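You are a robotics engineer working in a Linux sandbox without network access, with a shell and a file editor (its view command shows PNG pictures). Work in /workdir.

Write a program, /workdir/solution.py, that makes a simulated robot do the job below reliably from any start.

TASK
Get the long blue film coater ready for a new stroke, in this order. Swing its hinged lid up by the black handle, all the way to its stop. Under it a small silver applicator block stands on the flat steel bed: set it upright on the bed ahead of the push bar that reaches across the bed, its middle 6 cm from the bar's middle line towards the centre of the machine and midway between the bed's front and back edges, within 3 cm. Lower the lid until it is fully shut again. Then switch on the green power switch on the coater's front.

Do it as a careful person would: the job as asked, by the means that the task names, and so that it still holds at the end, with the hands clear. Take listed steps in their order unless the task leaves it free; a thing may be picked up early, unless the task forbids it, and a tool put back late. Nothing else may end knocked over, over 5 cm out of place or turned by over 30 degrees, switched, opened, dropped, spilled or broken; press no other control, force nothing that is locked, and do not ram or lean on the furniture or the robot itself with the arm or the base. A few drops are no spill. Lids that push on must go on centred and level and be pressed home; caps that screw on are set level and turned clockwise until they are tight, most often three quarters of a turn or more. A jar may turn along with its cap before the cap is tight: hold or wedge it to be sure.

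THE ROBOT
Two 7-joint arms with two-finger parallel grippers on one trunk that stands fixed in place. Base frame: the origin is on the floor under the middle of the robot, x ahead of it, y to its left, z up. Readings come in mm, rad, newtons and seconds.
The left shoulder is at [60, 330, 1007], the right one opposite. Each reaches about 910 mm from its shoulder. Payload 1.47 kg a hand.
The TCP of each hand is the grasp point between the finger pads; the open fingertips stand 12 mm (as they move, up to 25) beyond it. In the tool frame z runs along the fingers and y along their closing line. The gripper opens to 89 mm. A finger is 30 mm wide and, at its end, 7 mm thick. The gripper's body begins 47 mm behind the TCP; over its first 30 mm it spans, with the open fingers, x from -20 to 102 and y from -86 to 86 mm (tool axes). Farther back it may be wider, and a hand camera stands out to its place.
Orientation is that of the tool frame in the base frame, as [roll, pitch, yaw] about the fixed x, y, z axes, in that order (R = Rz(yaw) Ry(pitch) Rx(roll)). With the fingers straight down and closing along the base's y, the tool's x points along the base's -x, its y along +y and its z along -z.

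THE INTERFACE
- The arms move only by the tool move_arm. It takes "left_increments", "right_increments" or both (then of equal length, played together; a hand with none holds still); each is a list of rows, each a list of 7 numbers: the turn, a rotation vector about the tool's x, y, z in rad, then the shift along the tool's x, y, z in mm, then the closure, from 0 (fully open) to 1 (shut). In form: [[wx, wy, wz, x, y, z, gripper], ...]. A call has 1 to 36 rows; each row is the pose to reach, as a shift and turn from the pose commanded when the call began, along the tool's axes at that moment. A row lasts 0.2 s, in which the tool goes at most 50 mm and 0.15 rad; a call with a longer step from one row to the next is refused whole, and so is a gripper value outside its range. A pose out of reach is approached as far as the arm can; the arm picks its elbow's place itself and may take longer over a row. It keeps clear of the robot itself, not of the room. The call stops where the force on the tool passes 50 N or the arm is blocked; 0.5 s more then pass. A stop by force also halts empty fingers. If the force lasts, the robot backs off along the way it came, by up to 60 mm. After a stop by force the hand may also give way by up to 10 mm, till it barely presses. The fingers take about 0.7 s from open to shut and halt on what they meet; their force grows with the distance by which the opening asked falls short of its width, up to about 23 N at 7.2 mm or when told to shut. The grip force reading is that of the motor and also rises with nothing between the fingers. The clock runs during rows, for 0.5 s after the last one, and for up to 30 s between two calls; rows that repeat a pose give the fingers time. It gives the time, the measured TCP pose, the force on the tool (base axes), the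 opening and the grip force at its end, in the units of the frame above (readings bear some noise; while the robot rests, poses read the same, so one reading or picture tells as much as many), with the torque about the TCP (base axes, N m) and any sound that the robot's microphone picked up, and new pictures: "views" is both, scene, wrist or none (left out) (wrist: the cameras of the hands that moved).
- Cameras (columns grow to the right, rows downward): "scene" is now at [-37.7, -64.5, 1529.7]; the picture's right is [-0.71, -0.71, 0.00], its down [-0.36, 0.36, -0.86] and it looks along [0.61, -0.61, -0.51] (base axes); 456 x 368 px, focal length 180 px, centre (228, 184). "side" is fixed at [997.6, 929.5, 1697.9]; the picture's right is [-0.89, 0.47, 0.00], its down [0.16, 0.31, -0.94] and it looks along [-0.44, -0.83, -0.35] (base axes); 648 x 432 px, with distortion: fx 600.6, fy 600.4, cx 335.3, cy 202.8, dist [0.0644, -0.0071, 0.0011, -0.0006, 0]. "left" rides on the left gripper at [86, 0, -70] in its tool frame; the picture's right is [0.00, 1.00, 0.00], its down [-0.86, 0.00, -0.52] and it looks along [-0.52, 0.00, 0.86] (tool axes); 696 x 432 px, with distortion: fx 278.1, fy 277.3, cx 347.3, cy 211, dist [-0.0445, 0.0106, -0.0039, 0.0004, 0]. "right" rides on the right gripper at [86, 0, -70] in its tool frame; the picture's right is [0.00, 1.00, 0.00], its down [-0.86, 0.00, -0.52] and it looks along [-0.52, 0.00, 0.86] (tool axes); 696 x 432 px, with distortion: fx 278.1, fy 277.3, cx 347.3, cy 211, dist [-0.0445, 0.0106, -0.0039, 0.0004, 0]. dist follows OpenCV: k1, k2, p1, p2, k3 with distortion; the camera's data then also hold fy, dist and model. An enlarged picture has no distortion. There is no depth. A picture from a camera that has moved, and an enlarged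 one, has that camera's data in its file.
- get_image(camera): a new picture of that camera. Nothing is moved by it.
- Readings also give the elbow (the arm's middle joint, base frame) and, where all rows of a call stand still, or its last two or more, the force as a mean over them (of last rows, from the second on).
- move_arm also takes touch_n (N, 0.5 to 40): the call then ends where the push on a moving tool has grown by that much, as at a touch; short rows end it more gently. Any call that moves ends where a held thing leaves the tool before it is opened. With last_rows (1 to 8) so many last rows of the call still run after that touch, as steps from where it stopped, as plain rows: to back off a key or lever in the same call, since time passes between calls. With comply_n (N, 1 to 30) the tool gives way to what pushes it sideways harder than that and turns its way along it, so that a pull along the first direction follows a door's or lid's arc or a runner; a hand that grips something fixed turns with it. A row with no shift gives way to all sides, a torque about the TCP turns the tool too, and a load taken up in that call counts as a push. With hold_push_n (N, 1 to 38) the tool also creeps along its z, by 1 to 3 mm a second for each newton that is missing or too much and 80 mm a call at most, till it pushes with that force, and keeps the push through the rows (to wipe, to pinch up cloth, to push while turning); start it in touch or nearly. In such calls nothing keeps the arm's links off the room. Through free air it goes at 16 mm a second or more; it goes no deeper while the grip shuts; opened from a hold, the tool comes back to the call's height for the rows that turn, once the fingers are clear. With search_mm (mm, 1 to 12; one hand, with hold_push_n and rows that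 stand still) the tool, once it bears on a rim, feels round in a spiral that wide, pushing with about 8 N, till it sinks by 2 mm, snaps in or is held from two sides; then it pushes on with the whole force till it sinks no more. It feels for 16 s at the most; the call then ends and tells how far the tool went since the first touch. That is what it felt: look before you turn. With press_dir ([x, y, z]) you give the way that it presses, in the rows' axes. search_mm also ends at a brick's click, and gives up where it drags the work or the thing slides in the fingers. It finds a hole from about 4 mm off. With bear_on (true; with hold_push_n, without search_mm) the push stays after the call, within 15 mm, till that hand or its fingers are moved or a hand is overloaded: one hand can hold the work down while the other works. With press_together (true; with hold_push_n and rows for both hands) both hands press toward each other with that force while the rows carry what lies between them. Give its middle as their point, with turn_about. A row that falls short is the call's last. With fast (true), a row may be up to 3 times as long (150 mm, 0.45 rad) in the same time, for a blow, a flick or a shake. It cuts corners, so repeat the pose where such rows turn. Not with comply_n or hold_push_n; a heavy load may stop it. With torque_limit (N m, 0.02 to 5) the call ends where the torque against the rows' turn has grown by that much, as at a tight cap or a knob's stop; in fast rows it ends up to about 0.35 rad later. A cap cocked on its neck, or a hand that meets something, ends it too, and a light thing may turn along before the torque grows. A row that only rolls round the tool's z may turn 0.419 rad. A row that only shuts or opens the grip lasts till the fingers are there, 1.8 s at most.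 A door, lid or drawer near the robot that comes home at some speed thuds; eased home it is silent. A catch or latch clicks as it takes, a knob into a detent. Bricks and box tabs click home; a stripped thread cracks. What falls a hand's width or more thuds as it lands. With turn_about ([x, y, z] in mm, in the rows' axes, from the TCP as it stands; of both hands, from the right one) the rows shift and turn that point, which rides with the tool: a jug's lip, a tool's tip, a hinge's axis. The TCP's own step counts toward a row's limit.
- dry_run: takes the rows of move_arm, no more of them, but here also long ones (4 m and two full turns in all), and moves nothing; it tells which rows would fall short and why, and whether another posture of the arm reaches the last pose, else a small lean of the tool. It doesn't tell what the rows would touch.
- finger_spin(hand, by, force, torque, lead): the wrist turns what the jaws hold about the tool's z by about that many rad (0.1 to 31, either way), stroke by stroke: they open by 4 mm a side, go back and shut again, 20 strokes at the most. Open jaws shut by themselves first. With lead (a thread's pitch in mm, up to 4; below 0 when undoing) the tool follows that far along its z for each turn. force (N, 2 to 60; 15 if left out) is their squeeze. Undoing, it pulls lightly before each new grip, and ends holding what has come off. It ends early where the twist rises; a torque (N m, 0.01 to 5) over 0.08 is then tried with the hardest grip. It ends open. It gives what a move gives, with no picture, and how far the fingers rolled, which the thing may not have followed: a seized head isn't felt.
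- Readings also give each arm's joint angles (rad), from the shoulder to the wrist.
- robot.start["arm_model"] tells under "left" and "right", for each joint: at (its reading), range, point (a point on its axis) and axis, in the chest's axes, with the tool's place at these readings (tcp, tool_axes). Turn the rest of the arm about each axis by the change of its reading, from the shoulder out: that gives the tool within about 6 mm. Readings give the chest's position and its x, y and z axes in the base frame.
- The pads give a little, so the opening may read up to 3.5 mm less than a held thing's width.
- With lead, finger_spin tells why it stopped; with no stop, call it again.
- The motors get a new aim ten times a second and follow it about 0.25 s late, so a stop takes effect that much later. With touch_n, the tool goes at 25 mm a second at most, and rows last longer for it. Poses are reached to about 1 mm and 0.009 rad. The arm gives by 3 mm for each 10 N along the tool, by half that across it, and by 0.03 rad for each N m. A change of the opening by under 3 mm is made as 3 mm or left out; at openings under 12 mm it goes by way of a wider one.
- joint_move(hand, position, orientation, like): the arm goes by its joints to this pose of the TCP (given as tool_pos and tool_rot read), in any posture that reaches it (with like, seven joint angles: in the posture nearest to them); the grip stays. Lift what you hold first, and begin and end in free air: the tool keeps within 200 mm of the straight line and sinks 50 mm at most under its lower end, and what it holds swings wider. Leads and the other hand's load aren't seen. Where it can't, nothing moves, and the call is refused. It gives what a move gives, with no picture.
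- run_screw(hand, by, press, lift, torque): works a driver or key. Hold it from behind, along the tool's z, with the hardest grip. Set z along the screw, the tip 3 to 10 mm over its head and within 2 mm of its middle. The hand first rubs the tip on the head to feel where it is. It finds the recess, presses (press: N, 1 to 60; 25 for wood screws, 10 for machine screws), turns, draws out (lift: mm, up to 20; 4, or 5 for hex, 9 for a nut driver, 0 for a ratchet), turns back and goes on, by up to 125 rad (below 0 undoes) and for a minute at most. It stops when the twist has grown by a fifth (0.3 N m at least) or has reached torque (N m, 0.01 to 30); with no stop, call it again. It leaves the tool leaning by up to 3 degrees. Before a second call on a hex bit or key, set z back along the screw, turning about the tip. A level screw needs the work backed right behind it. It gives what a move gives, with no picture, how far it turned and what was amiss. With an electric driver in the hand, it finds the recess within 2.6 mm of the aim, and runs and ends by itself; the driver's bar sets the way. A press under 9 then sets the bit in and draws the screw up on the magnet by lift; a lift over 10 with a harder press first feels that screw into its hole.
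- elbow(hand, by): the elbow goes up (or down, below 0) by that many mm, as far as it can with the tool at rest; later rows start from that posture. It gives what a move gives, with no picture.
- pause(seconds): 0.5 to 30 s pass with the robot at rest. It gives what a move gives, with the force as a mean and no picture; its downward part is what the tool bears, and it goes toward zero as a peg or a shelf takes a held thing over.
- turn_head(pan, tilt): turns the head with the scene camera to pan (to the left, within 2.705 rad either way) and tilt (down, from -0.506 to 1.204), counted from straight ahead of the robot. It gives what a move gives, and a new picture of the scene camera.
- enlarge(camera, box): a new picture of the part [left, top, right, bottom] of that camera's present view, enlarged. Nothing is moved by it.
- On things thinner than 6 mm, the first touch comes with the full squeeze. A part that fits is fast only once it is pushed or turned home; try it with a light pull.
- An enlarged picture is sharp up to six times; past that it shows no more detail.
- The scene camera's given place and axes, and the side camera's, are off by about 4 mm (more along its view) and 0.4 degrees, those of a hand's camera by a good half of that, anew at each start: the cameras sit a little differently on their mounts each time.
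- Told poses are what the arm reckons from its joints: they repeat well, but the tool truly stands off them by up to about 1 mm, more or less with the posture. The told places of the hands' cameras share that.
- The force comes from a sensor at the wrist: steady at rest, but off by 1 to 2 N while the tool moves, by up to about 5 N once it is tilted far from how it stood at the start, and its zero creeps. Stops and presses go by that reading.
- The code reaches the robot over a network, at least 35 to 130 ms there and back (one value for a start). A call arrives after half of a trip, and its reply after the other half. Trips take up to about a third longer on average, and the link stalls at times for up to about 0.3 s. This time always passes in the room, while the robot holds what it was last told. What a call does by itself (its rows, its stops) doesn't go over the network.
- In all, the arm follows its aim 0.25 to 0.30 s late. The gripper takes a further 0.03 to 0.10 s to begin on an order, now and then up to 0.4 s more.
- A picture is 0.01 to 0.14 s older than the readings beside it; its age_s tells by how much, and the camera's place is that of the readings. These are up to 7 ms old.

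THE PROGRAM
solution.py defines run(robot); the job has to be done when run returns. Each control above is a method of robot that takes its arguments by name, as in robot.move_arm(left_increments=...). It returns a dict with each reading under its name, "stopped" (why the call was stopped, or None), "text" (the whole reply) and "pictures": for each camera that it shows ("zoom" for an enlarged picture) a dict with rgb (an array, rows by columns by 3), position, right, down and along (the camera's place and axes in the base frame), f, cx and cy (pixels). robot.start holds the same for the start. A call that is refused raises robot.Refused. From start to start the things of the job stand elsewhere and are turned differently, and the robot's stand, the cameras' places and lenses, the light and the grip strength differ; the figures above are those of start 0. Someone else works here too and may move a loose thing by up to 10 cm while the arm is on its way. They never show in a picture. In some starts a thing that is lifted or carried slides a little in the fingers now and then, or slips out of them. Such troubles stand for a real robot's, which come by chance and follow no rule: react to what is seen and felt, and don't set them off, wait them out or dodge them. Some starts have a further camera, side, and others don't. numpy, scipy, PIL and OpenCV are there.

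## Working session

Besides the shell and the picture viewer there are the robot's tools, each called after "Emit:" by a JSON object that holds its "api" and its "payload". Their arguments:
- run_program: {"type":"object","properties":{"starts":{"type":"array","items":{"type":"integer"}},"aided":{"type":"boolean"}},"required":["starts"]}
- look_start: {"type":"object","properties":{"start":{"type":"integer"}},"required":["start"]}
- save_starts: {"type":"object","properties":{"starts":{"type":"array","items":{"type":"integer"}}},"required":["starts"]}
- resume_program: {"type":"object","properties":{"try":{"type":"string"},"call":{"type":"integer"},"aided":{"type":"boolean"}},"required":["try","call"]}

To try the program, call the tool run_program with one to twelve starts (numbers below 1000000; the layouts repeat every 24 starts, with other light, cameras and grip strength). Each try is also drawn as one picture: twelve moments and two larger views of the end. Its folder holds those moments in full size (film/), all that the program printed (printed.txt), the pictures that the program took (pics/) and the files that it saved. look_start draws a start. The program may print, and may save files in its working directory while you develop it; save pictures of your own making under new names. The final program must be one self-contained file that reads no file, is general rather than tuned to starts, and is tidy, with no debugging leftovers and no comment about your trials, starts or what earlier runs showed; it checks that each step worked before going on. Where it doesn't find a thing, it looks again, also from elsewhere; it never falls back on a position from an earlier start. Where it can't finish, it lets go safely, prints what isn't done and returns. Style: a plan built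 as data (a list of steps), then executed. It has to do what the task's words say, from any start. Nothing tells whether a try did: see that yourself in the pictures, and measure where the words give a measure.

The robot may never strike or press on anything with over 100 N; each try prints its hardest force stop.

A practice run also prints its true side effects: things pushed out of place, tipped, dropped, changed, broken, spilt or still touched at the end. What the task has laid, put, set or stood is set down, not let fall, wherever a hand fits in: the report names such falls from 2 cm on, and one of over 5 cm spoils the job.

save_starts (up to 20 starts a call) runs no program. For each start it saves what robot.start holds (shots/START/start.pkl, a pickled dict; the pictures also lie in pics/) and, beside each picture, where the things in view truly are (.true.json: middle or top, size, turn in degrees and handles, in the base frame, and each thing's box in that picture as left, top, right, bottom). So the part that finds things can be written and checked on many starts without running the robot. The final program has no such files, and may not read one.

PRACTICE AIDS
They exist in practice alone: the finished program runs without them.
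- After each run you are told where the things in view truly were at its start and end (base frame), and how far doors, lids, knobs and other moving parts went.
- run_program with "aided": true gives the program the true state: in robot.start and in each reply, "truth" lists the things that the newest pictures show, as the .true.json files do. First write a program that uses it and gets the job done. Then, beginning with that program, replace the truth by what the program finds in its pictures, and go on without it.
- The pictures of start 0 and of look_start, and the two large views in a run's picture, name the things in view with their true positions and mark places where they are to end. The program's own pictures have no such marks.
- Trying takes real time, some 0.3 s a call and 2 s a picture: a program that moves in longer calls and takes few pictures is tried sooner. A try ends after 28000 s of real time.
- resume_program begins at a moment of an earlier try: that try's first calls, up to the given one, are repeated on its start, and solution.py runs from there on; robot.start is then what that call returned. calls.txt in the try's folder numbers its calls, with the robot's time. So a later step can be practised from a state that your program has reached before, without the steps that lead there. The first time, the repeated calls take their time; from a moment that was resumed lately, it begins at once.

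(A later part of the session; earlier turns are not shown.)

Emit:
{"api": "run_program", "payload": {"starts": [4812,4813,4814,4815,4816,4817,4818,4819,4820,4821,4822,4823]}}

```text
start 4812: the program ran to its end; ended at 130 s after 71 calls; force stops 0; side effects: none; picture: runs/024_start4812/film.png
truly, at the start (base frame, mm): film coater lid middle [575.0, -582.0, 1128.0], turned to -0.0 degrees (shut 0.0, open 75.0); film coater power switch middle [566.0, -255.0, 892.0], turned to -12.0 degrees (shut -12.0, open 12.0); film coater coat button middle [407.0, -405.0, 885.0], slid to -0.0 (shut 0.0, open 2.0); film coater home button middle [377.0, -435.0, 885.0], slid to -0.0 (shut 0.0, open 2.0); film coater vacuum button middle [438.0, -374.0, 885.0], slid to -0.0 (shut 0.0, open 2.0); film coater speed dial middle [306.0, -504.0, 906.0], turned to 0.0 degrees (shut 0.0, open 120.0); film coater heat button middle [507.0, -308.0, 874.0], slid to -0.0 (shut 0.0, open 2.0)
truly, at the end (base frame, mm): film coater lid middle [575.0, -582.0, 1128.0], turned to -0.0 degrees (shut 0.0, open 75.0); film coater power switch middle [566.0, -255.0, 892.0], turned to 12.0 degrees (shut -12.0, open 12.0); film coater coat button middle [407.0, -405.0, 885.0], slid to -0.0 (shut 0.0, open 2.0); film coater home button middle [377.0, -435.0, 885.0], slid to -0.0 (shut 0.0, open 2.0); film coater speed dial middle [306.0, -504.0, 906.0], turned to 0.0 degrees (shut 0.0, open 120.0); film coater vacuum button middle [438.0, -374.0, 885.0], slid to -0.0 (shut 0.0, open 2.0); film coater heat button middle [507.0, -308.0, 874.0], slid to -0.0 (shut 0.0, open 2.0)
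truly, parts that move: film coater lid turns from 0 (shut) to 75 (open) degrees: -0 at the start, -0 to 75 on the way, -0 at the end; film coater power switch turns from -12 (shut) to 12 (open) degrees: -12 at the start, -12 to 12 on the way, 12 at the end; film coater coat button slides from 0 (shut) to 2 (open) mm: -0 at the start, -0 to -0 on the way, -0 at the end; film coater home button slides from 0 (shut) to 2 (open) mm: -0 at the start, -0 to -0 on the way, -0 at the end; film coater vacuum button slides from 0 (shut) to 2 (open) mm: -0 at the start, -0 to -0 on the way, -0 at the end; film coater speed dial turns from 0 (shut) to 120 (open) degrees: 0 at the start, 0 to 0 on the way, 0 at the end; film coater heat button slides from 0 (shut) to 2 (open) mm: -0 at the start, -0 to -0 on the way, -0 at the end; film coater push bar slides from 0 (shut) to 200 (open) mm: 0 at the start, 0 to 0 on the way, 0 at the end
Done: locate the coater.
Done: swing the lid up to its stop.
The applicator stands 1 mm from its place.
Done: set the applicator ahead of the push bar.
Done: lower the lid until it is shut.
Done: switch on the power.

start 4813: the program ran to its end; ended at 137 s after 69 calls; force stops 0; side effects: none; picture: runs/024_start4813/film.png
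truly, at the start (base frame, mm): film coater lid middle [575.0, -582.0, 1128.0], turned to -0.0 degrees (shut 0.0, open 75.0); film coater power switch middle [566.0, -255.0, 892.0], turned to -12.0 degrees (shut -12.0, open 12.0); film coater coat button middle [407.0, -405.0, 885.0], slid to -0.0 (shut 0.0, open 2.0); film coater home button middle [377.0, -435.0, 885.0], slid to -0.0 (shut 0.0, open 2.0); film coater vacuum button middle [438.0, -374.0, 885.0], slid to -0.0 (shut 0.0, open 2.0); film coater speed dial middle [306.0, -504.0, 906.0], turned to 0.0 degrees (shut 0.0, open 120.0); film coater heat button middle [507.0, -308.0, 874.0], slid to -0.0 (shut 0.0, open 2.0)
truly, at the end (base frame, mm): film coater lid middle [575.0, -582.0, 1128.0], turned to -0.0 degrees (shut 0.0, open 75.0); film coater power switch middle [566.0, -255.0, 892.0], turned to 12.0 degrees (shut -12.0, open 12.0); film coater coat button middle [407.0, -405.0, 885.0], slid to -0.0 (shut 0.0, open 2.0); film coater home button middle [377.0, -435.0, 885.0], slid to -0.0 (shut 0.0, open 2.0); film coater vacuum button middle [438.0, -374.0, 885.0], slid to -0.0 (shut 0.0, open 2.0); film coater speed dial middle [306.0, -504.0, 906.0], turned to 0.0 degrees (shut 0.0, open 120.0); film coater heat button middle [507.0, -308.0, 874.0], slid to -0.0 (shut 0.0, open 2.0)
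truly, parts that move: film coater lid turns from 0 (shut) to 75 (open) degrees: -0 at the start, -0 to 75 on the way, -0 at the end; film coater power switch turns from -12 (shut) to 12 (open) degrees: -12 at the start, -12 to 12 on the way, 12 at the end; film coater coat button slides from 0 (shut) to 2 (open) mm: -0 at the start, -0 to -0 on the way, -0 at the end; film coater home button slides from 0 (shut) to 2 (open) mm: -0 at the start, -0 to -0 on the way, -0 at the end; film coater vacuum button slides from 0 (shut) to 2 (open) mm: -0 at the start, -0 to -0 on the way, -0 at the end; film coater speed dial turns from 0 (shut) to 120 (open) degrees: 0 at the start, 0 to 0 on the way, 0 at the end; film coater heat button slides from 0 (shut) to 2 (open) mm: -0 at the start, -0 to -0 on the way, -0 at the end; film coater push bar slides from 0 (shut) to 200 (open) mm: 0 at the start, 0 to 0 on the way, 0 at the end
Done: locate the coater.
Done: swing the lid up to its stop.
The applicator stands 1 mm from its place.
Done: set the applicator ahead of the push bar.
Done: lower the lid until it is shut.
Done: switch on the power.

start 4814: the program ran to its end; ended at 137 s after 69 calls; force stops 0; side effects: none; picture: runs/024_start4814/film.png
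truly, at the start (base frame, mm): film coater lid middle [575.0, -582.0, 1128.0], turned to -0.0 degrees (shut 0.0, open 75.0); film coater power switch middle [566.0, -255.0, 892.0], turned to -12.0 degrees (shut -12.0, open 12.0); film coater coat button middle [407.0, -405.0, 885.0], slid to -0.0 (shut 0.0, open 2.0); film coater home button middle [377.0, -435.0, 885.0], slid to -0.0 (shut 0.0, open 2.0); film coater vacuum button middle [438.0, -374.0, 885.0], slid to -0.0 (shut 0.0, open 2.0); film coater speed dial middle [306.0, -504.0, 906.0], turned to 0.0 degrees (shut 0.0, open 120.0); film coater heat button middle [507.0, -308.0, 874.0], slid to -0.0 (shut 0.0, open 2.0)
truly, at the end (base frame, mm): film coater lid middle [575.0, -582.0, 1128.0], turned to -0.0 degrees (shut 0.0, open 75.0); film coater power switch middle [566.0, -255.0, 892.0], turned to 12.0 degrees (shut -12.0, open 12.0); film coater coat button middle [407.0, -405.0, 885.0], slid to -0.0 (shut 0.0, open 2.0); film coater home button middle [377.0, -435.0, 885.0], slid to -0.0 (shut 0.0, open 2.0); film coater speed dial middle [306.0, -504.0, 906.0], turned to 0.0 degrees (shut 0.0, open 120.0); film coater vacuum button middle [438.0, -374.0, 885.0], slid to -0.0 (shut 0.0, open 2.0); film coater heat button middle [507.0, -308.0, 874.0], slid to -0.0 (shut 0.0, open 2.0)
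truly, parts that move: film coater lid turns from 0 (shut) to 75 (open) degrees: -0 at the start, -0 to 75 on the way, -0 at the end; film coater power switch turns from -12 (shut) to 12 (open) degrees: -12 at the start, -12 to 12 on the way, 12 at the end; film coater coat button slides from 0 (shut) to 2 (open) mm: -0 at the start, -0 to -0 on the way, -0 at the end; film coater home button slides from 0 (shut) to 2 (open) mm: -0 at the start, -0 to -0 on the way, -0 at the end; film coater vacuum button slides from 0 (shut) to 2 (open) mm: -0 at the start, -0 to -0 on the way, -0 at the end; film coater speed dial turns from 0 (shut) to 120 (open) degrees: 0 at the start, 0 to 0 on the way, 0 at the end; film coater heat button slides from 0 (shut) to 2 (open) mm: -0 at the start, -0 to -0 on the way, -0 at the end; film coater push bar slides from 0 (shut) to 200 (open) mm: 0 at the start, 0 to 0 on the way, 0 at the end
Done: locate the coater.
Done: swing the lid up to its stop.
The applicator stands 1 mm from its place.
Done: set the applicator ahead of the push bar.
Done: lower the lid until it is shut.
Done: switch on the power.

start 4815: the program ran to its end; ended at 133 s after 71 calls; force stops 0; side effects: none; picture: runs/024_start4815/film.png
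truly, at the start (base frame, mm): film coater lid middle [575.0, -582.0, 1128.0], turned to -0.0 degrees (shut 0.0, open 75.0); film coater power switch middle [566.0, -255.0, 892.0], turned to -12.0 degrees (shut -12.0, open 12.0); film coater coat button middle [407.0, -405.0, 885.0], slid to -0.0 (shut 0.0, open 2.0); film coater home button middle [377.0, -435.0, 885.0], slid to -0.0 (shut 0.0, open 2.0); film coater vacuum button middle [438.0, -374.0, 885.0], slid to -0.0 (shut 0.0, open 2.0); film coater speed dial middle [306.0, -504.0, 906.0], turned to 0.0 degrees (shut 0.0, open 120.0); film coater heat button middle [507.0, -308.0, 874.0], slid to -0.0 (shut 0.0, open 2.0)
truly, at the end (base frame, mm): film coater lid middle [575.0, -582.0, 1128.0], turned to -0.0 degrees (shut 0.0, open 75.0); film coater power switch middle [566.0, -255.0, 892.0], turned to 12.0 degrees (shut -12.0, open 12.0); film coater coat button middle [407.0, -405.0, 885.0], slid to -0.0 (shut 0.0, open 2.0); film coater home button middle [377.0, -435.0, 885.0], slid to -0.0 (shut 0.0, open 2.0); film coater vacuum button middle [438.0, -374.0, 885.0], slid to -0.0 (shut 0.0, open 2.0); film coater speed dial middle [306.0, -504.0, 906.0], turned to 0.0 degrees (shut 0.0, open 120.0); film coater heat button middle [507.0, -308.0, 874.0], slid to -0.0 (shut 0.0, open 2.0)
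truly, parts that move: film coater lid turns from 0 (shut) to 75 (open) degrees: -0 at the start, -0 to 75 on the way, -0 at the end; film coater power switch turns from -12 (shut) to 12 (open) degrees: -12 at the start, -12 to 12 on the way, 12 at the end; film coater coat button slides from 0 (shut) to 2 (open) mm: -0 at the start, -0 to -0 on the way, -0 at the end; film coater home button slides from 0 (shut) to 2 (open) mm: -0 at the start, -0 to -0 on the way, -0 at the end; film coater vacuum button slides from 0 (shut) to 2 (open) mm: -0 at the start, -0 to -0 on the way, -0 at the end; film coater speed dial turns from 0 (shut) to 120 (open) degrees: 0 at the start, 0 to 0 on the way, 0 at the end; film coater heat button slides from 0 (shut) to 2 (open) mm: -0 at the start, -0 to -0 on the way, -0 at the end; film coater push bar slides from 0 (shut) to 200 (open) mm: 0 at the start, 0 to 0 on the way, 0 at the end
Done: locate the coater.
Done: swing the lid up to its stop.
The applicator stands 0 mm from its place.
Done: set the applicator ahead of the push bar.
Done: lower the lid until it is shut.
Done: switch on the power.

start 4816: the program ran to its end; ended at 129 s after 69 calls; force stops 0; side effects: none; picture: runs/024_start4816/film.png
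truly, at the start (base frame, mm): film coater lid middle [575.0, -582.0, 1128.0], turned to -0.0 degrees (shut 0.0, open 75.0); film coater power switch middle [566.0, -255.0, 892.0], turned to -12.0 degrees (shut -12.0, open 12.0); film coater coat button middle [407.0, -405.0, 885.0], slid to -0.0 (shut 0.0, open 2.0); film coater home button middle [377.0, -435.0, 885.0], slid to -0.0 (shut 0.0, open 2.0); film coater vacuum button middle [438.0, -374.0, 885.0], slid to -0.0 (shut 0.0, open 2.0); film coater speed dial middle [306.0, -504.0, 906.0], turned to 0.0 degrees (shut 0.0, open 120.0); film coater heat button middle [507.0, -308.0, 874.0], slid to -0.0 (shut 0.0, open 2.0)
truly, at the end (base frame, mm): film coater lid middle [575.0, -582.0, 1128.0], turned to -0.0 degrees (shut 0.0, open 75.0); film coater power switch middle [566.0, -255.0, 892.0], turned to 12.0 degrees (shut -12.0, open 12.0); film coater coat button middle [407.0, -405.0, 885.0], slid to -0.0 (shut 0.0, open 2.0); film coater home button middle [377.0, -435.0, 885.0], slid to -0.0 (shut 0.0, open 2.0); film coater speed dial middle [306.0, -504.0, 906.0], turned to 0.0 degrees (shut 0.0, open 120.0); film coater vacuum button middle [438.0, -374.0, 885.0], slid to -0.0 (shut 0.0, open 2.0); film coater heat button middle [507.0, -308.0, 874.0], slid to -0.0 (shut 0.0, open 2.0)
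truly, parts that move: film coater lid turns from 0 (shut) to 75 (open) degrees: -0 at the start, -0 to 75 on the way, -0 at the end; film coater power switch turns from -12 (shut) to 12 (open) degrees: -12 at the start, -12 to 12 on the way, 12 at the end; film coater coat button slides from 0 (shut) to 2 (open) mm: -0 at the start, -0 to -0 on the way, -0 at the end; film coater home button slides from 0 (shut) to 2 (open) mm: -0 at the start, -0 to -0 on the way, -0 at the end; film coater vacuum button slides from 0 (shut) to 2 (open) mm: -0 at the start, -0 to -0 on the way, -0 at the end; film coater speed dial turns from 0 (shut) to 120 (open) degrees: 0 at the start, 0 to 0 on the way, 0 at the end; film coater heat button slides from 0 (shut) to 2 (open) mm: -0 at the start, -0 to -0 on the way, -0 at the end; film coater push bar slides from 0 (shut) to 200 (open) mm: 0 at the start, 0 to 0 on the way, 0 at the end
Done: locate the coater.
Done: swing the lid up to its stop.
The applicator stands 2 mm from its place.
Done: set the applicator ahead of the push bar.
Done: lower the lid until it is shut.
Done: switch on the power.

start 4817: the program ran to its end; ended at 147 s after 82 calls; force stops 0; side effects: none; picture: runs/024_start4817/film.png
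truly, at the start (base frame, mm): film coater lid middle [539.0, -618.0, 1128.0], turned to -0.0 degrees (shut 0.0, open 75.0); film coater power switch middle [530.0, -290.0, 892.0], turned to -12.0 degrees (shut -12.0, open 12.0); film coater vacuum button middle [403.0, -410.0, 885.0], slid to -0.0 (shut 0.0, open 2.0); film coater coat button middle [372.0, -440.0, 885.0], slid to -0.0 (shut 0.0, open 2.0); film coater home button middle [342.0, -470.0, 885.0], slid to -0.0 (shut 0.0, open 2.0); film coater heat button middle [472.0, -343.0, 874.0], slid to -0.0 (shut 0.0, open 2.0); film coater speed dial middle [270.0, -539.0, 906.0], turned to 0.0 degrees (shut 0.0, open 120.0)
truly, at the end (base frame, mm): film coater lid middle [539.0, -618.0, 1128.0], turned to -0.0 degrees (shut 0.0, open 75.0); film coater power switch middle [530.0, -290.0, 892.0], turned to 12.0 degrees (shut -12.0, open 12.0); film coater coat button middle [372.0, -440.0, 885.0], slid to -0.0 (shut 0.0, open 2.0); film coater home button middle [342.0, -470.0, 885.0], slid to -0.0 (shut 0.0, open 2.0); film coater speed dial middle [270.0, -539.0, 906.0], turned to 0.0 degrees (shut 0.0, open 120.0); film coater vacuum button middle [403.0, -410.0, 885.0], slid to -0.0 (shut 0.0, open 2.0); film coater heat button middle [472.0, -343.0, 874.0], slid to -0.0 (shut 0.0, open 2.0)
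truly, parts that move: film coater lid turns from 0 (shut) to 75 (open) degrees: -0 at the start, -0 to 75 on the way, -0 at the end; film coater power switch turns from -12 (shut) to 12 (open) degrees: -12 at the start, -12 to 12 on the way, 12 at the end; film coater vacuum button slides from 0 (shut) to 2 (open) mm: -0 at the start, -0 to -0 on the way, -0 at the end; film coater coat button slides from 0 (shut) to 2 (open) mm: -0 at the start, -0 to -0 on the way, -0 at the end; film coater home button slides from 0 (shut) to 2 (open) mm: -0 at the start, -0 to -0 on the way, -0 at the end; film coater heat button slides from 0 (shut) to 2 (open) mm: -0 at the start, -0 to -0 on the way, -0 at the end; film coater speed dial turns from 0 (shut) to 120 (open) degrees: 0 at the start, 0 to 0 on the way, 0 at the end; film coater push bar slides from 0 (shut) to 200 (open) mm: 0 at the start, 0 to 0 on the way, 0 at the end
Done: locate the coater.
Done: swing the lid up to its stop.
Could not yet set the applicator ahead of the push bar: the hand was stopped on its way.
The applicator stands 1 mm from its place.
Done: set the applicator ahead of the push bar.
Done: lower the lid until it is shut.
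Done: switch on the power.

start 4818: the program ran to its end; ended at 128 s after 69 calls; force stops 0; side effects: none; picture: runs/024_start4818/film.png
truly, at the start (base frame, mm): film coater lid middle [575.0, -582.0, 1128.0], turned to -0.0 degrees (shut 0.0, open 75.0); film coater power switch middle [566.0, -255.0, 892.0], turned to -12.0 degrees (shut -12.0, open 12.0); film coater coat button middle [407.0, -405.0, 885.0], slid to -0.0 (shut 0.0, open 2.0); film coater home button middle [377.0, -435.0, 885.0], slid to -0.0 (shut 0.0, open 2.0); film coater vacuum button middle [438.0, -374.0, 885.0], slid to -0.0 (shut 0.0, open 2.0); film coater speed dial middle [306.0, -504.0, 906.0], turned to 0.0 degrees (shut 0.0, open 120.0); film coater heat button middle [507.0, -308.0, 874.0], slid to -0.0 (shut 0.0, open 2.0)
truly, at the end (base frame, mm): film coater lid middle [575.0, -582.0, 1128.0], turned to -0.0 degrees (shut 0.0, open 75.0); film coater power switch middle [566.0, -255.0, 892.0], turned to 12.0 degrees (shut -12.0, open 12.0); film coater coat button middle [407.0, -405.0, 885.0], slid to -0.0 (shut 0.0, open 2.0); film coater home button middle [377.0, -435.0, 885.0], slid to -0.0 (shut 0.0, open 2.0); film coater vacuum button middle [438.0, -374.0, 885.0], slid to -0.0 (shut 0.0, open 2.0); film coater speed dial middle [306.0, -504.0, 906.0], turned to 0.0 degrees (shut 0.0, open 120.0); film coater heat button middle [507.0, -308.0, 874.0], slid to -0.0 (shut 0.0, open 2.0)
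truly, parts that move: film coater lid turns from 0 (shut) to 75 (open) degrees: -0 at the start, -0 to 75 on the way, -0 at the end; film coater power switch turns from -12 (shut) to 12 (open) degrees: -12 at the start, -12 to 12 on the way, 12 at the end; film coater coat button slides from 0 (shut) to 2 (open) mm: -0 at the start, -0 to -0 on the way, -0 at the end; film coater home button slides from 0 (shut) to 2 (open) mm: -0 at the start, -0 to -0 on the way, -0 at the end; film coater vacuum button slides from 0 (shut) to 2 (open) mm: -0 at the start, -0 to -0 on the way, -0 at the end; film coater speed dial turns from 0 (shut) to 120 (open) degrees: 0 at the start, 0 to 0 on the way, 0 at the end; film coater heat button slides from 0 (shut) to 2 (open) mm: -0 at the start, -0 to -0 on the way, -0 at the end; film coater push bar slides from 0 (shut) to 200 (open) mm: 0 at the start, 0 to 0 on the way, 0 at the end
Done: locate the coater.
Done: swing the lid up to its stop.
The applicator stands 2 mm from its place.
Done: set the applicator ahead of the push bar.
Done: lower the lid until it is shut.
Done: switch on the power.

start 4819: the program ran to its end; ended at 129 s after 69 calls; force stops 0; side effects: none; picture: runs/024_start4819/film.png
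truly, at the start (base frame, mm): film coater lid middle [575.0, -582.0, 1128.0], turned to -0.0 degrees (shut 0.0, open 75.0); film coater power switch middle [566.0, -255.0, 892.0], turned to -12.0 degrees (shut -12.0, open 12.0); film coater coat button middle [407.0, -405.0, 885.0], slid to -0.0 (shut 0.0, open 2.0); film coater home button middle [377.0, -435.0, 885.0], slid to -0.0 (shut 0.0, open 2.0); film coater vacuum button middle [438.0, -374.0, 885.0], slid to -0.0 (shut 0.0, open 2.0); film coater speed dial middle [306.0, -504.0, 906.0], turned to 0.0 degrees (shut 0.0, open 120.0); film coater heat button middle [507.0, -308.0, 874.0], slid to -0.0 (shut 0.0, open 2.0)
truly, at the end (base frame, mm): film coater lid middle [575.0, -582.0, 1128.0], turned to -0.0 degrees (shut 0.0, open 75.0); film coater power switch middle [566.0, -255.0, 892.0], turned to 12.0 degrees (shut -12.0, open 12.0); film coater coat button middle [407.0, -405.0, 885.0], slid to -0.0 (shut 0.0, open 2.0); film coater home button middle [377.0, -435.0, 885.0], slid to -0.0 (shut 0.0, open 2.0); film coater vacuum button middle [438.0, -374.0, 885.0], slid to -0.0 (shut 0.0, open 2.0); film coater speed dial middle [306.0, -504.0, 906.0], turned to 0.0 degrees (shut 0.0, open 120.0); film coater heat button middle [507.0, -308.0, 874.0], slid to -0.0 (shut 0.0, open 2.0)
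truly, parts that move: film coater lid turns from 0 (shut) to 75 (open) degrees: -0 at the start, -0 to 75 on the way, -0 at the end; film coater power switch turns from -12 (shut) to 12 (open) degrees: -12 at the start, -12 to 12 on the way, 12 at the end; film coater coat button slides from 0 (shut) to 2 (open) mm: -0 at the start, -0 to -0 on the way, -0 at the end; film coater home button slides from 0 (shut) to 2 (open) mm: -0 at the start, -0 to -0 on the way, -0 at the end; film coater vacuum button slides from 0 (shut) to 2 (open) mm: -0 at the start, -0 to -0 on the way, -0 at the end; film coater speed dial turns from 0 (shut) to 120 (open) degrees: 0 at the start, 0 to 0 on the way, 0 at the end; film coater heat button slides from 0 (shut) to 2 (open) mm: -0 at the start, -0 to -0 on the way, -0 at the end; film coater push bar slides from 0 (shut) to 200 (open) mm: 0 at the start, 0 to 0 on the way, 0 at the end
Done: locate the coater.
Done: swing the lid up to its stop.
The applicator stands 2 mm from its place.
Done: set the applicator ahead of the push bar.
Done: lower the lid until it is shut.
Done: switch on the power.

start 4820: the program ran to its end; ended at 137 s after 69 calls; force stops 0; side effects: none; picture: runs/024_start4820/film.png
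truly, at the start (base frame, mm): film coater lid middle [610.0, -547.0, 1128.0], turned to -0.0 degrees (shut 0.0, open 75.0); film coater power switch middle [601.0, -219.0, 892.0], turned to -12.0 degrees (shut -12.0, open 12.0); film coater speed dial middle [341.0, -468.0, 906.0], turned to 0.0 degrees (shut 0.0, open 120.0); film coater home button middle [412.0, -400.0, 885.0], slid to -0.0 (shut 0.0, open 2.0); film coater coat button middle [443.0, -369.0, 885.0], slid to -0.0 (shut 0.0, open 2.0); film coater vacuum button middle [473.0, -339.0, 885.0], slid to -0.0 (shut 0.0, open 2.0); film coater heat button middle [543.0, -272.0, 874.0], slid to -0.0 (shut 0.0, open 2.0)
truly, at the end (base frame, mm): film coater lid middle [610.0, -547.0, 1128.0], turned to -0.0 degrees (shut 0.0, open 75.0); film coater power switch middle [601.0, -219.0, 892.0], turned to 12.0 degrees (shut -12.0, open 12.0); film coater coat button middle [443.0, -369.0, 885.0], slid to -0.0 (shut 0.0, open 2.0); film coater home button middle [412.0, -400.0, 885.0], slid to -0.0 (shut 0.0, open 2.0); film coater vacuum button middle [473.0, -339.0, 885.0], slid to -0.0 (shut 0.0, open 2.0); film coater speed dial middle [341.0, -468.0, 906.0], turned to 0.0 degrees (shut 0.0, open 120.0); film coater heat button middle [543.0, -272.0, 874.0], slid to -0.0 (shut 0.0, open 2.0)
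truly, parts that move: film coater lid turns from 0 (shut) to 75 (open) degrees: -0 at the start, -0 to 75 on the way, -0 at the end; film coater power switch turns from -12 (shut) to 12 (open) degrees: -12 at the start, -12 to 12 on the way, 12 at the end; film coater speed dial turns from 0 (shut) to 120 (open) degrees: 0 at the start, 0 to 0 on the way, 0 at the end; film coater home button slides from 0 (shut) to 2 (open) mm: -0 at the start, -0 to -0 on the way, -0 at the end; film coater coat button slides from 0 (shut) to 2 (open) mm: -0 at the start, -0 to -0 on the way, -0 at the end; film coater vacuum button slides from 0 (shut) to 2 (open) mm: -0 at the start, -0 to -0 on the way, -0 at the end; film coater heat button slides from 0 (shut) to 2 (open) mm: -0 at the start, -0 to -0 on the way, -0 at the end; film coater push bar slides from 0 (shut) to 200 (open) mm: 0 at the start, 0 to 0 on the way, 0 at the end
Done: locate the coater.
Done: swing the lid up to its stop.
The applicator stands 1 mm from its place.
Done: set the applicator ahead of the push bar.
Done: lower the lid until it is shut.
Done: switch on the power.

start 4821: the program ran to its end; ended at 135 s after 69 calls; force stops 0; side effects: none; picture: runs/024_start4821/film.png
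truly, at the start (base frame, mm): film coater lid middle [575.0, -582.0, 1128.0], turned to -0.0 degrees (shut 0.0, open 75.0); film coater power switch middle [566.0, -255.0, 892.0], turned to -12.0 degrees (shut -12.0, open 12.0); film coater coat button middle [407.0, -405.0, 885.0], slid to -0.0 (shut 0.0, open 2.0); film coater home button middle [377.0, -435.0, 885.0], slid to -0.0 (shut 0.0, open 2.0); film coater vacuum button middle [438.0, -374.0, 885.0], slid to -0.0 (shut 0.0, open 2.0); film coater speed dial middle [306.0, -504.0, 906.0], turned to 0.0 degrees (shut 0.0, open 120.0); film coater heat button middle [507.0, -308.0, 874.0], slid to -0.0 (shut 0.0, open 2.0)
truly, at the end (base frame, mm): film coater lid middle [575.0, -582.0, 1128.0], turned to -0.0 degrees (shut 0.0, open 75.0); film coater power switch middle [566.0, -255.0, 892.0], turned to 12.0 degrees (shut -12.0, open 12.0); film coater coat button middle [407.0, -405.0, 885.0], slid to -0.0 (shut 0.0, open 2.0); film coater home button middle [377.0, -435.0, 885.0], slid to -0.0 (shut 0.0, open 2.0); film coater vacuum button middle [438.0, -374.0, 885.0], slid to -0.0 (shut 0.0, open 2.0); film coater speed dial middle [306.0, -504.0, 906.0], turned to 0.0 degrees (shut 0.0, open 120.0); film coater heat button middle [507.0, -308.0, 874.0], slid to -0.0 (shut 0.0, open 2.0)
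truly, parts that move: film coater lid turns from 0 (shut) to 75 (open) degrees: -0 at the start, -0 to 75 on the way, -0 at the end; film coater power switch turns from -12 (shut) to 12 (open) degrees: -12 at the start, -12 to 12 on the way, 12 at the end; film coater coat button slides from 0 (shut) to 2 (open) mm: -0 at the start, -0 to -0 on the way, -0 at the end; film coater home button slides from 0 (shut) to 2 (open) mm: -0 at the start, -0 to -0 on the way, -0 at the end; film coater vacuum button slides from 0 (shut) to 2 (open) mm: -0 at the start, -0 to -0 on the way, -0 at the end; film coater speed dial turns from 0 (shut) to 120 (open) degrees: 0 at the start, 0 to 0 on the way, 0 at the end; film coater heat button slides from 0 (shut) to 2 (open) mm: -0 at the start, -0 to -0 on the way, -0 at the end; film coater push bar slides from 0 (shut) to 200 (open) mm: 0 at the start, 0 to 0 on the way, 0 at the end
Done: locate the coater.
Done: swing the lid up to its stop.
The applicator stands 2 mm from its place.
Done: set the applicator ahead of the push bar.
Done: lower the lid until it is shut.
Done: switch on the power.

start 4822: the program ran to its end; ended at 133 s after 69 calls; force stops 0; side effects: none; picture: runs/024_start4822/film.png
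truly, at the start (base frame, mm): film coater lid middle [575.0, -582.0, 1128.0], turned to -0.0 degrees (shut 0.0, open 75.0); film coater power switch middle [566.0, -255.0, 892.0], turned to -12.0 degrees (shut -12.0, open 12.0); film coater coat button middle [407.0, -405.0, 885.0], slid to -0.0 (shut 0.0, open 2.0); film coater home button middle [377.0, -435.0, 885.0], slid to -0.0 (shut 0.0, open 2.0); film coater vacuum button middle [438.0, -374.0, 885.0], slid to -0.0 (shut 0.0, open 2.0); film coater speed dial middle [306.0, -504.0, 906.0], turned to 0.0 degrees (shut 0.0, open 120.0); film coater heat button middle [507.0, -308.0, 874.0], slid to -0.0 (shut 0.0, open 2.0)
truly, at the end (base frame, mm): film coater lid middle [575.0, -582.0, 1128.0], turned to -0.0 degrees (shut 0.0, open 75.0); film coater power switch middle [566.0, -255.0, 892.0], turned to 12.0 degrees (shut -12.0, open 12.0); film coater coat button middle [407.0, -405.0, 885.0], slid to -0.0 (shut 0.0, open 2.0); film coater home button middle [377.0, -435.0, 885.0], slid to -0.0 (shut 0.0, open 2.0); film coater vacuum button middle [438.0, -374.0, 885.0], slid to -0.0 (shut 0.0, open 2.0); film coater speed dial middle [306.0, -504.0, 906.0], turned to 0.0 degrees (shut 0.0, open 120.0); film coater heat button middle [507.0, -308.0, 874.0], slid to -0.0 (shut 0.0, open 2.0)
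truly, parts that move: film coater lid turns from 0 (shut) to 75 (open) degrees: -0 at the start, -0 to 75 on the way, -0 at the end; film coater power switch turns from -12 (shut) to 12 (open) degrees: -12 at the start, -12 to 12 on the way, 12 at the end; film coater coat button slides from 0 (shut) to 2 (open) mm: -0 at the start, -0 to -0 on the way, -0 at the end; film coater home button slides from 0 (shut) to 2 (open) mm: -0 at the start, -0 to -0 on the way, -0 at the end; film coater vacuum button slides from 0 (shut) to 2 (open) mm: -0 at the start, -0 to -0 on the way, -0 at the end; film coater speed dial turns from 0 (shut) to 120 (open) degrees: 0 at the start, 0 to 0 on the way, 0 at the end; film coater heat button slides from 0 (shut) to 2 (open) mm: -0 at the start, -0 to -0 on the way, -0 at the end; film coater push bar slides from 0 (shut) to 200 (open) mm: 0 at the start, 0 to 0 on the way, 0 at the end
Done: locate the coater.
Done: swing the lid up to its stop.
The applicator stands 2 mm from its place.
Done: set the applicator ahead of the push bar.
Done: lower the lid until it is shut.
Done: switch on the power.

start 4823: the program ran to its end; ended at 133 s after 68 calls; force stops 0; side effects: none; picture: runs/024_start4823/film.png
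truly, at the start (base frame, mm): film coater lid middle [610.0, -547.0, 1128.0], turned to -0.0 degrees (shut 0.0, open 75.0); film coater power switch middle [601.0, -219.0, 892.0], turned to -12.0 degrees (shut -12.0, open 12.0); film coater speed dial middle [341.0, -468.0, 906.0], turned to 0.0 degrees (shut 0.0, open 120.0); film coater home button middle [412.0, -400.0, 885.0], slid to -0.0 (shut 0.0, open 2.0); film coater coat button middle [443.0, -369.0, 885.0], slid to -0.0 (shut 0.0, open 2.0); film coater vacuum button middle [473.0, -339.0, 885.0], slid to -0.0 (shut 0.0, open 2.0); film coater heat button middle [543.0, -272.0, 874.0], slid to -0.0 (shut 0.0, open 2.0)
truly, at the end (base frame, mm): film coater lid middle [610.0, -547.0, 1128.0], turned to -0.0 degrees (shut 0.0, open 75.0); film coater power switch middle [601.0, -219.0, 892.0], turned to 12.0 degrees (shut -12.0, open 12.0); film coater coat button middle [443.0, -369.0, 885.0], slid to -0.0 (shut 0.0, open 2.0); film coater home button middle [412.0, -400.0, 885.0], slid to -0.0 (shut 0.0, open 2.0); film coater vacuum button middle [473.0, -339.0, 885.0], slid to -0.0 (shut 0.0, open 2.0); film coater speed dial middle [341.0, -468.0, 906.0], turned to 0.0 degrees (shut 0.0, open 120.0); film coater heat button middle [543.0, -272.0, 874.0], slid to -0.0 (shut 0.0, open 2.0)
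truly, parts that move: film coater lid turns from 0 (shut) to 75 (open) degrees: -0 at the start, -0 to 75 on the way, -0 at the end; film coater power switch turns from -12 (shut) to 12 (open) degrees: -12 at the start, -12 to 12 on the way, 12 at the end; film coater speed dial turns from 0 (shut) to 120 (open) degrees: 0 at the start, 0 to 0 on the way, 0 at the end; film coater home button slides from 0 (shut) to 2 (open) mm: -0 at the start, -0 to -0 on the way, -0 at the end; film coater coat button slides from 0 (shut) to 2 (open) mm: -0 at the start, -0 to -0 on the way, -0 at the end; film coater vacuum button slides from 0 (shut) to 2 (open) mm: -0 at the start, -0 to -0 on the way, -0 at the end; film coater heat button slides from 0 (shut) to 2 (open) mm: -0 at the start, -0 to -0 on the way, -0 at the end; film coater push bar slides from 0 (shut) to 200 (open) mm: 0 at the start, 0 to 0 on the way, 0 at the end
Done: locate the coater.
Done: swing the lid up to its stop.
The applicator stands 1 mm from its place.
Done: set the applicator ahead of the push bar.
Done: lower the lid until it is shut.
Done: switch on the power.
```

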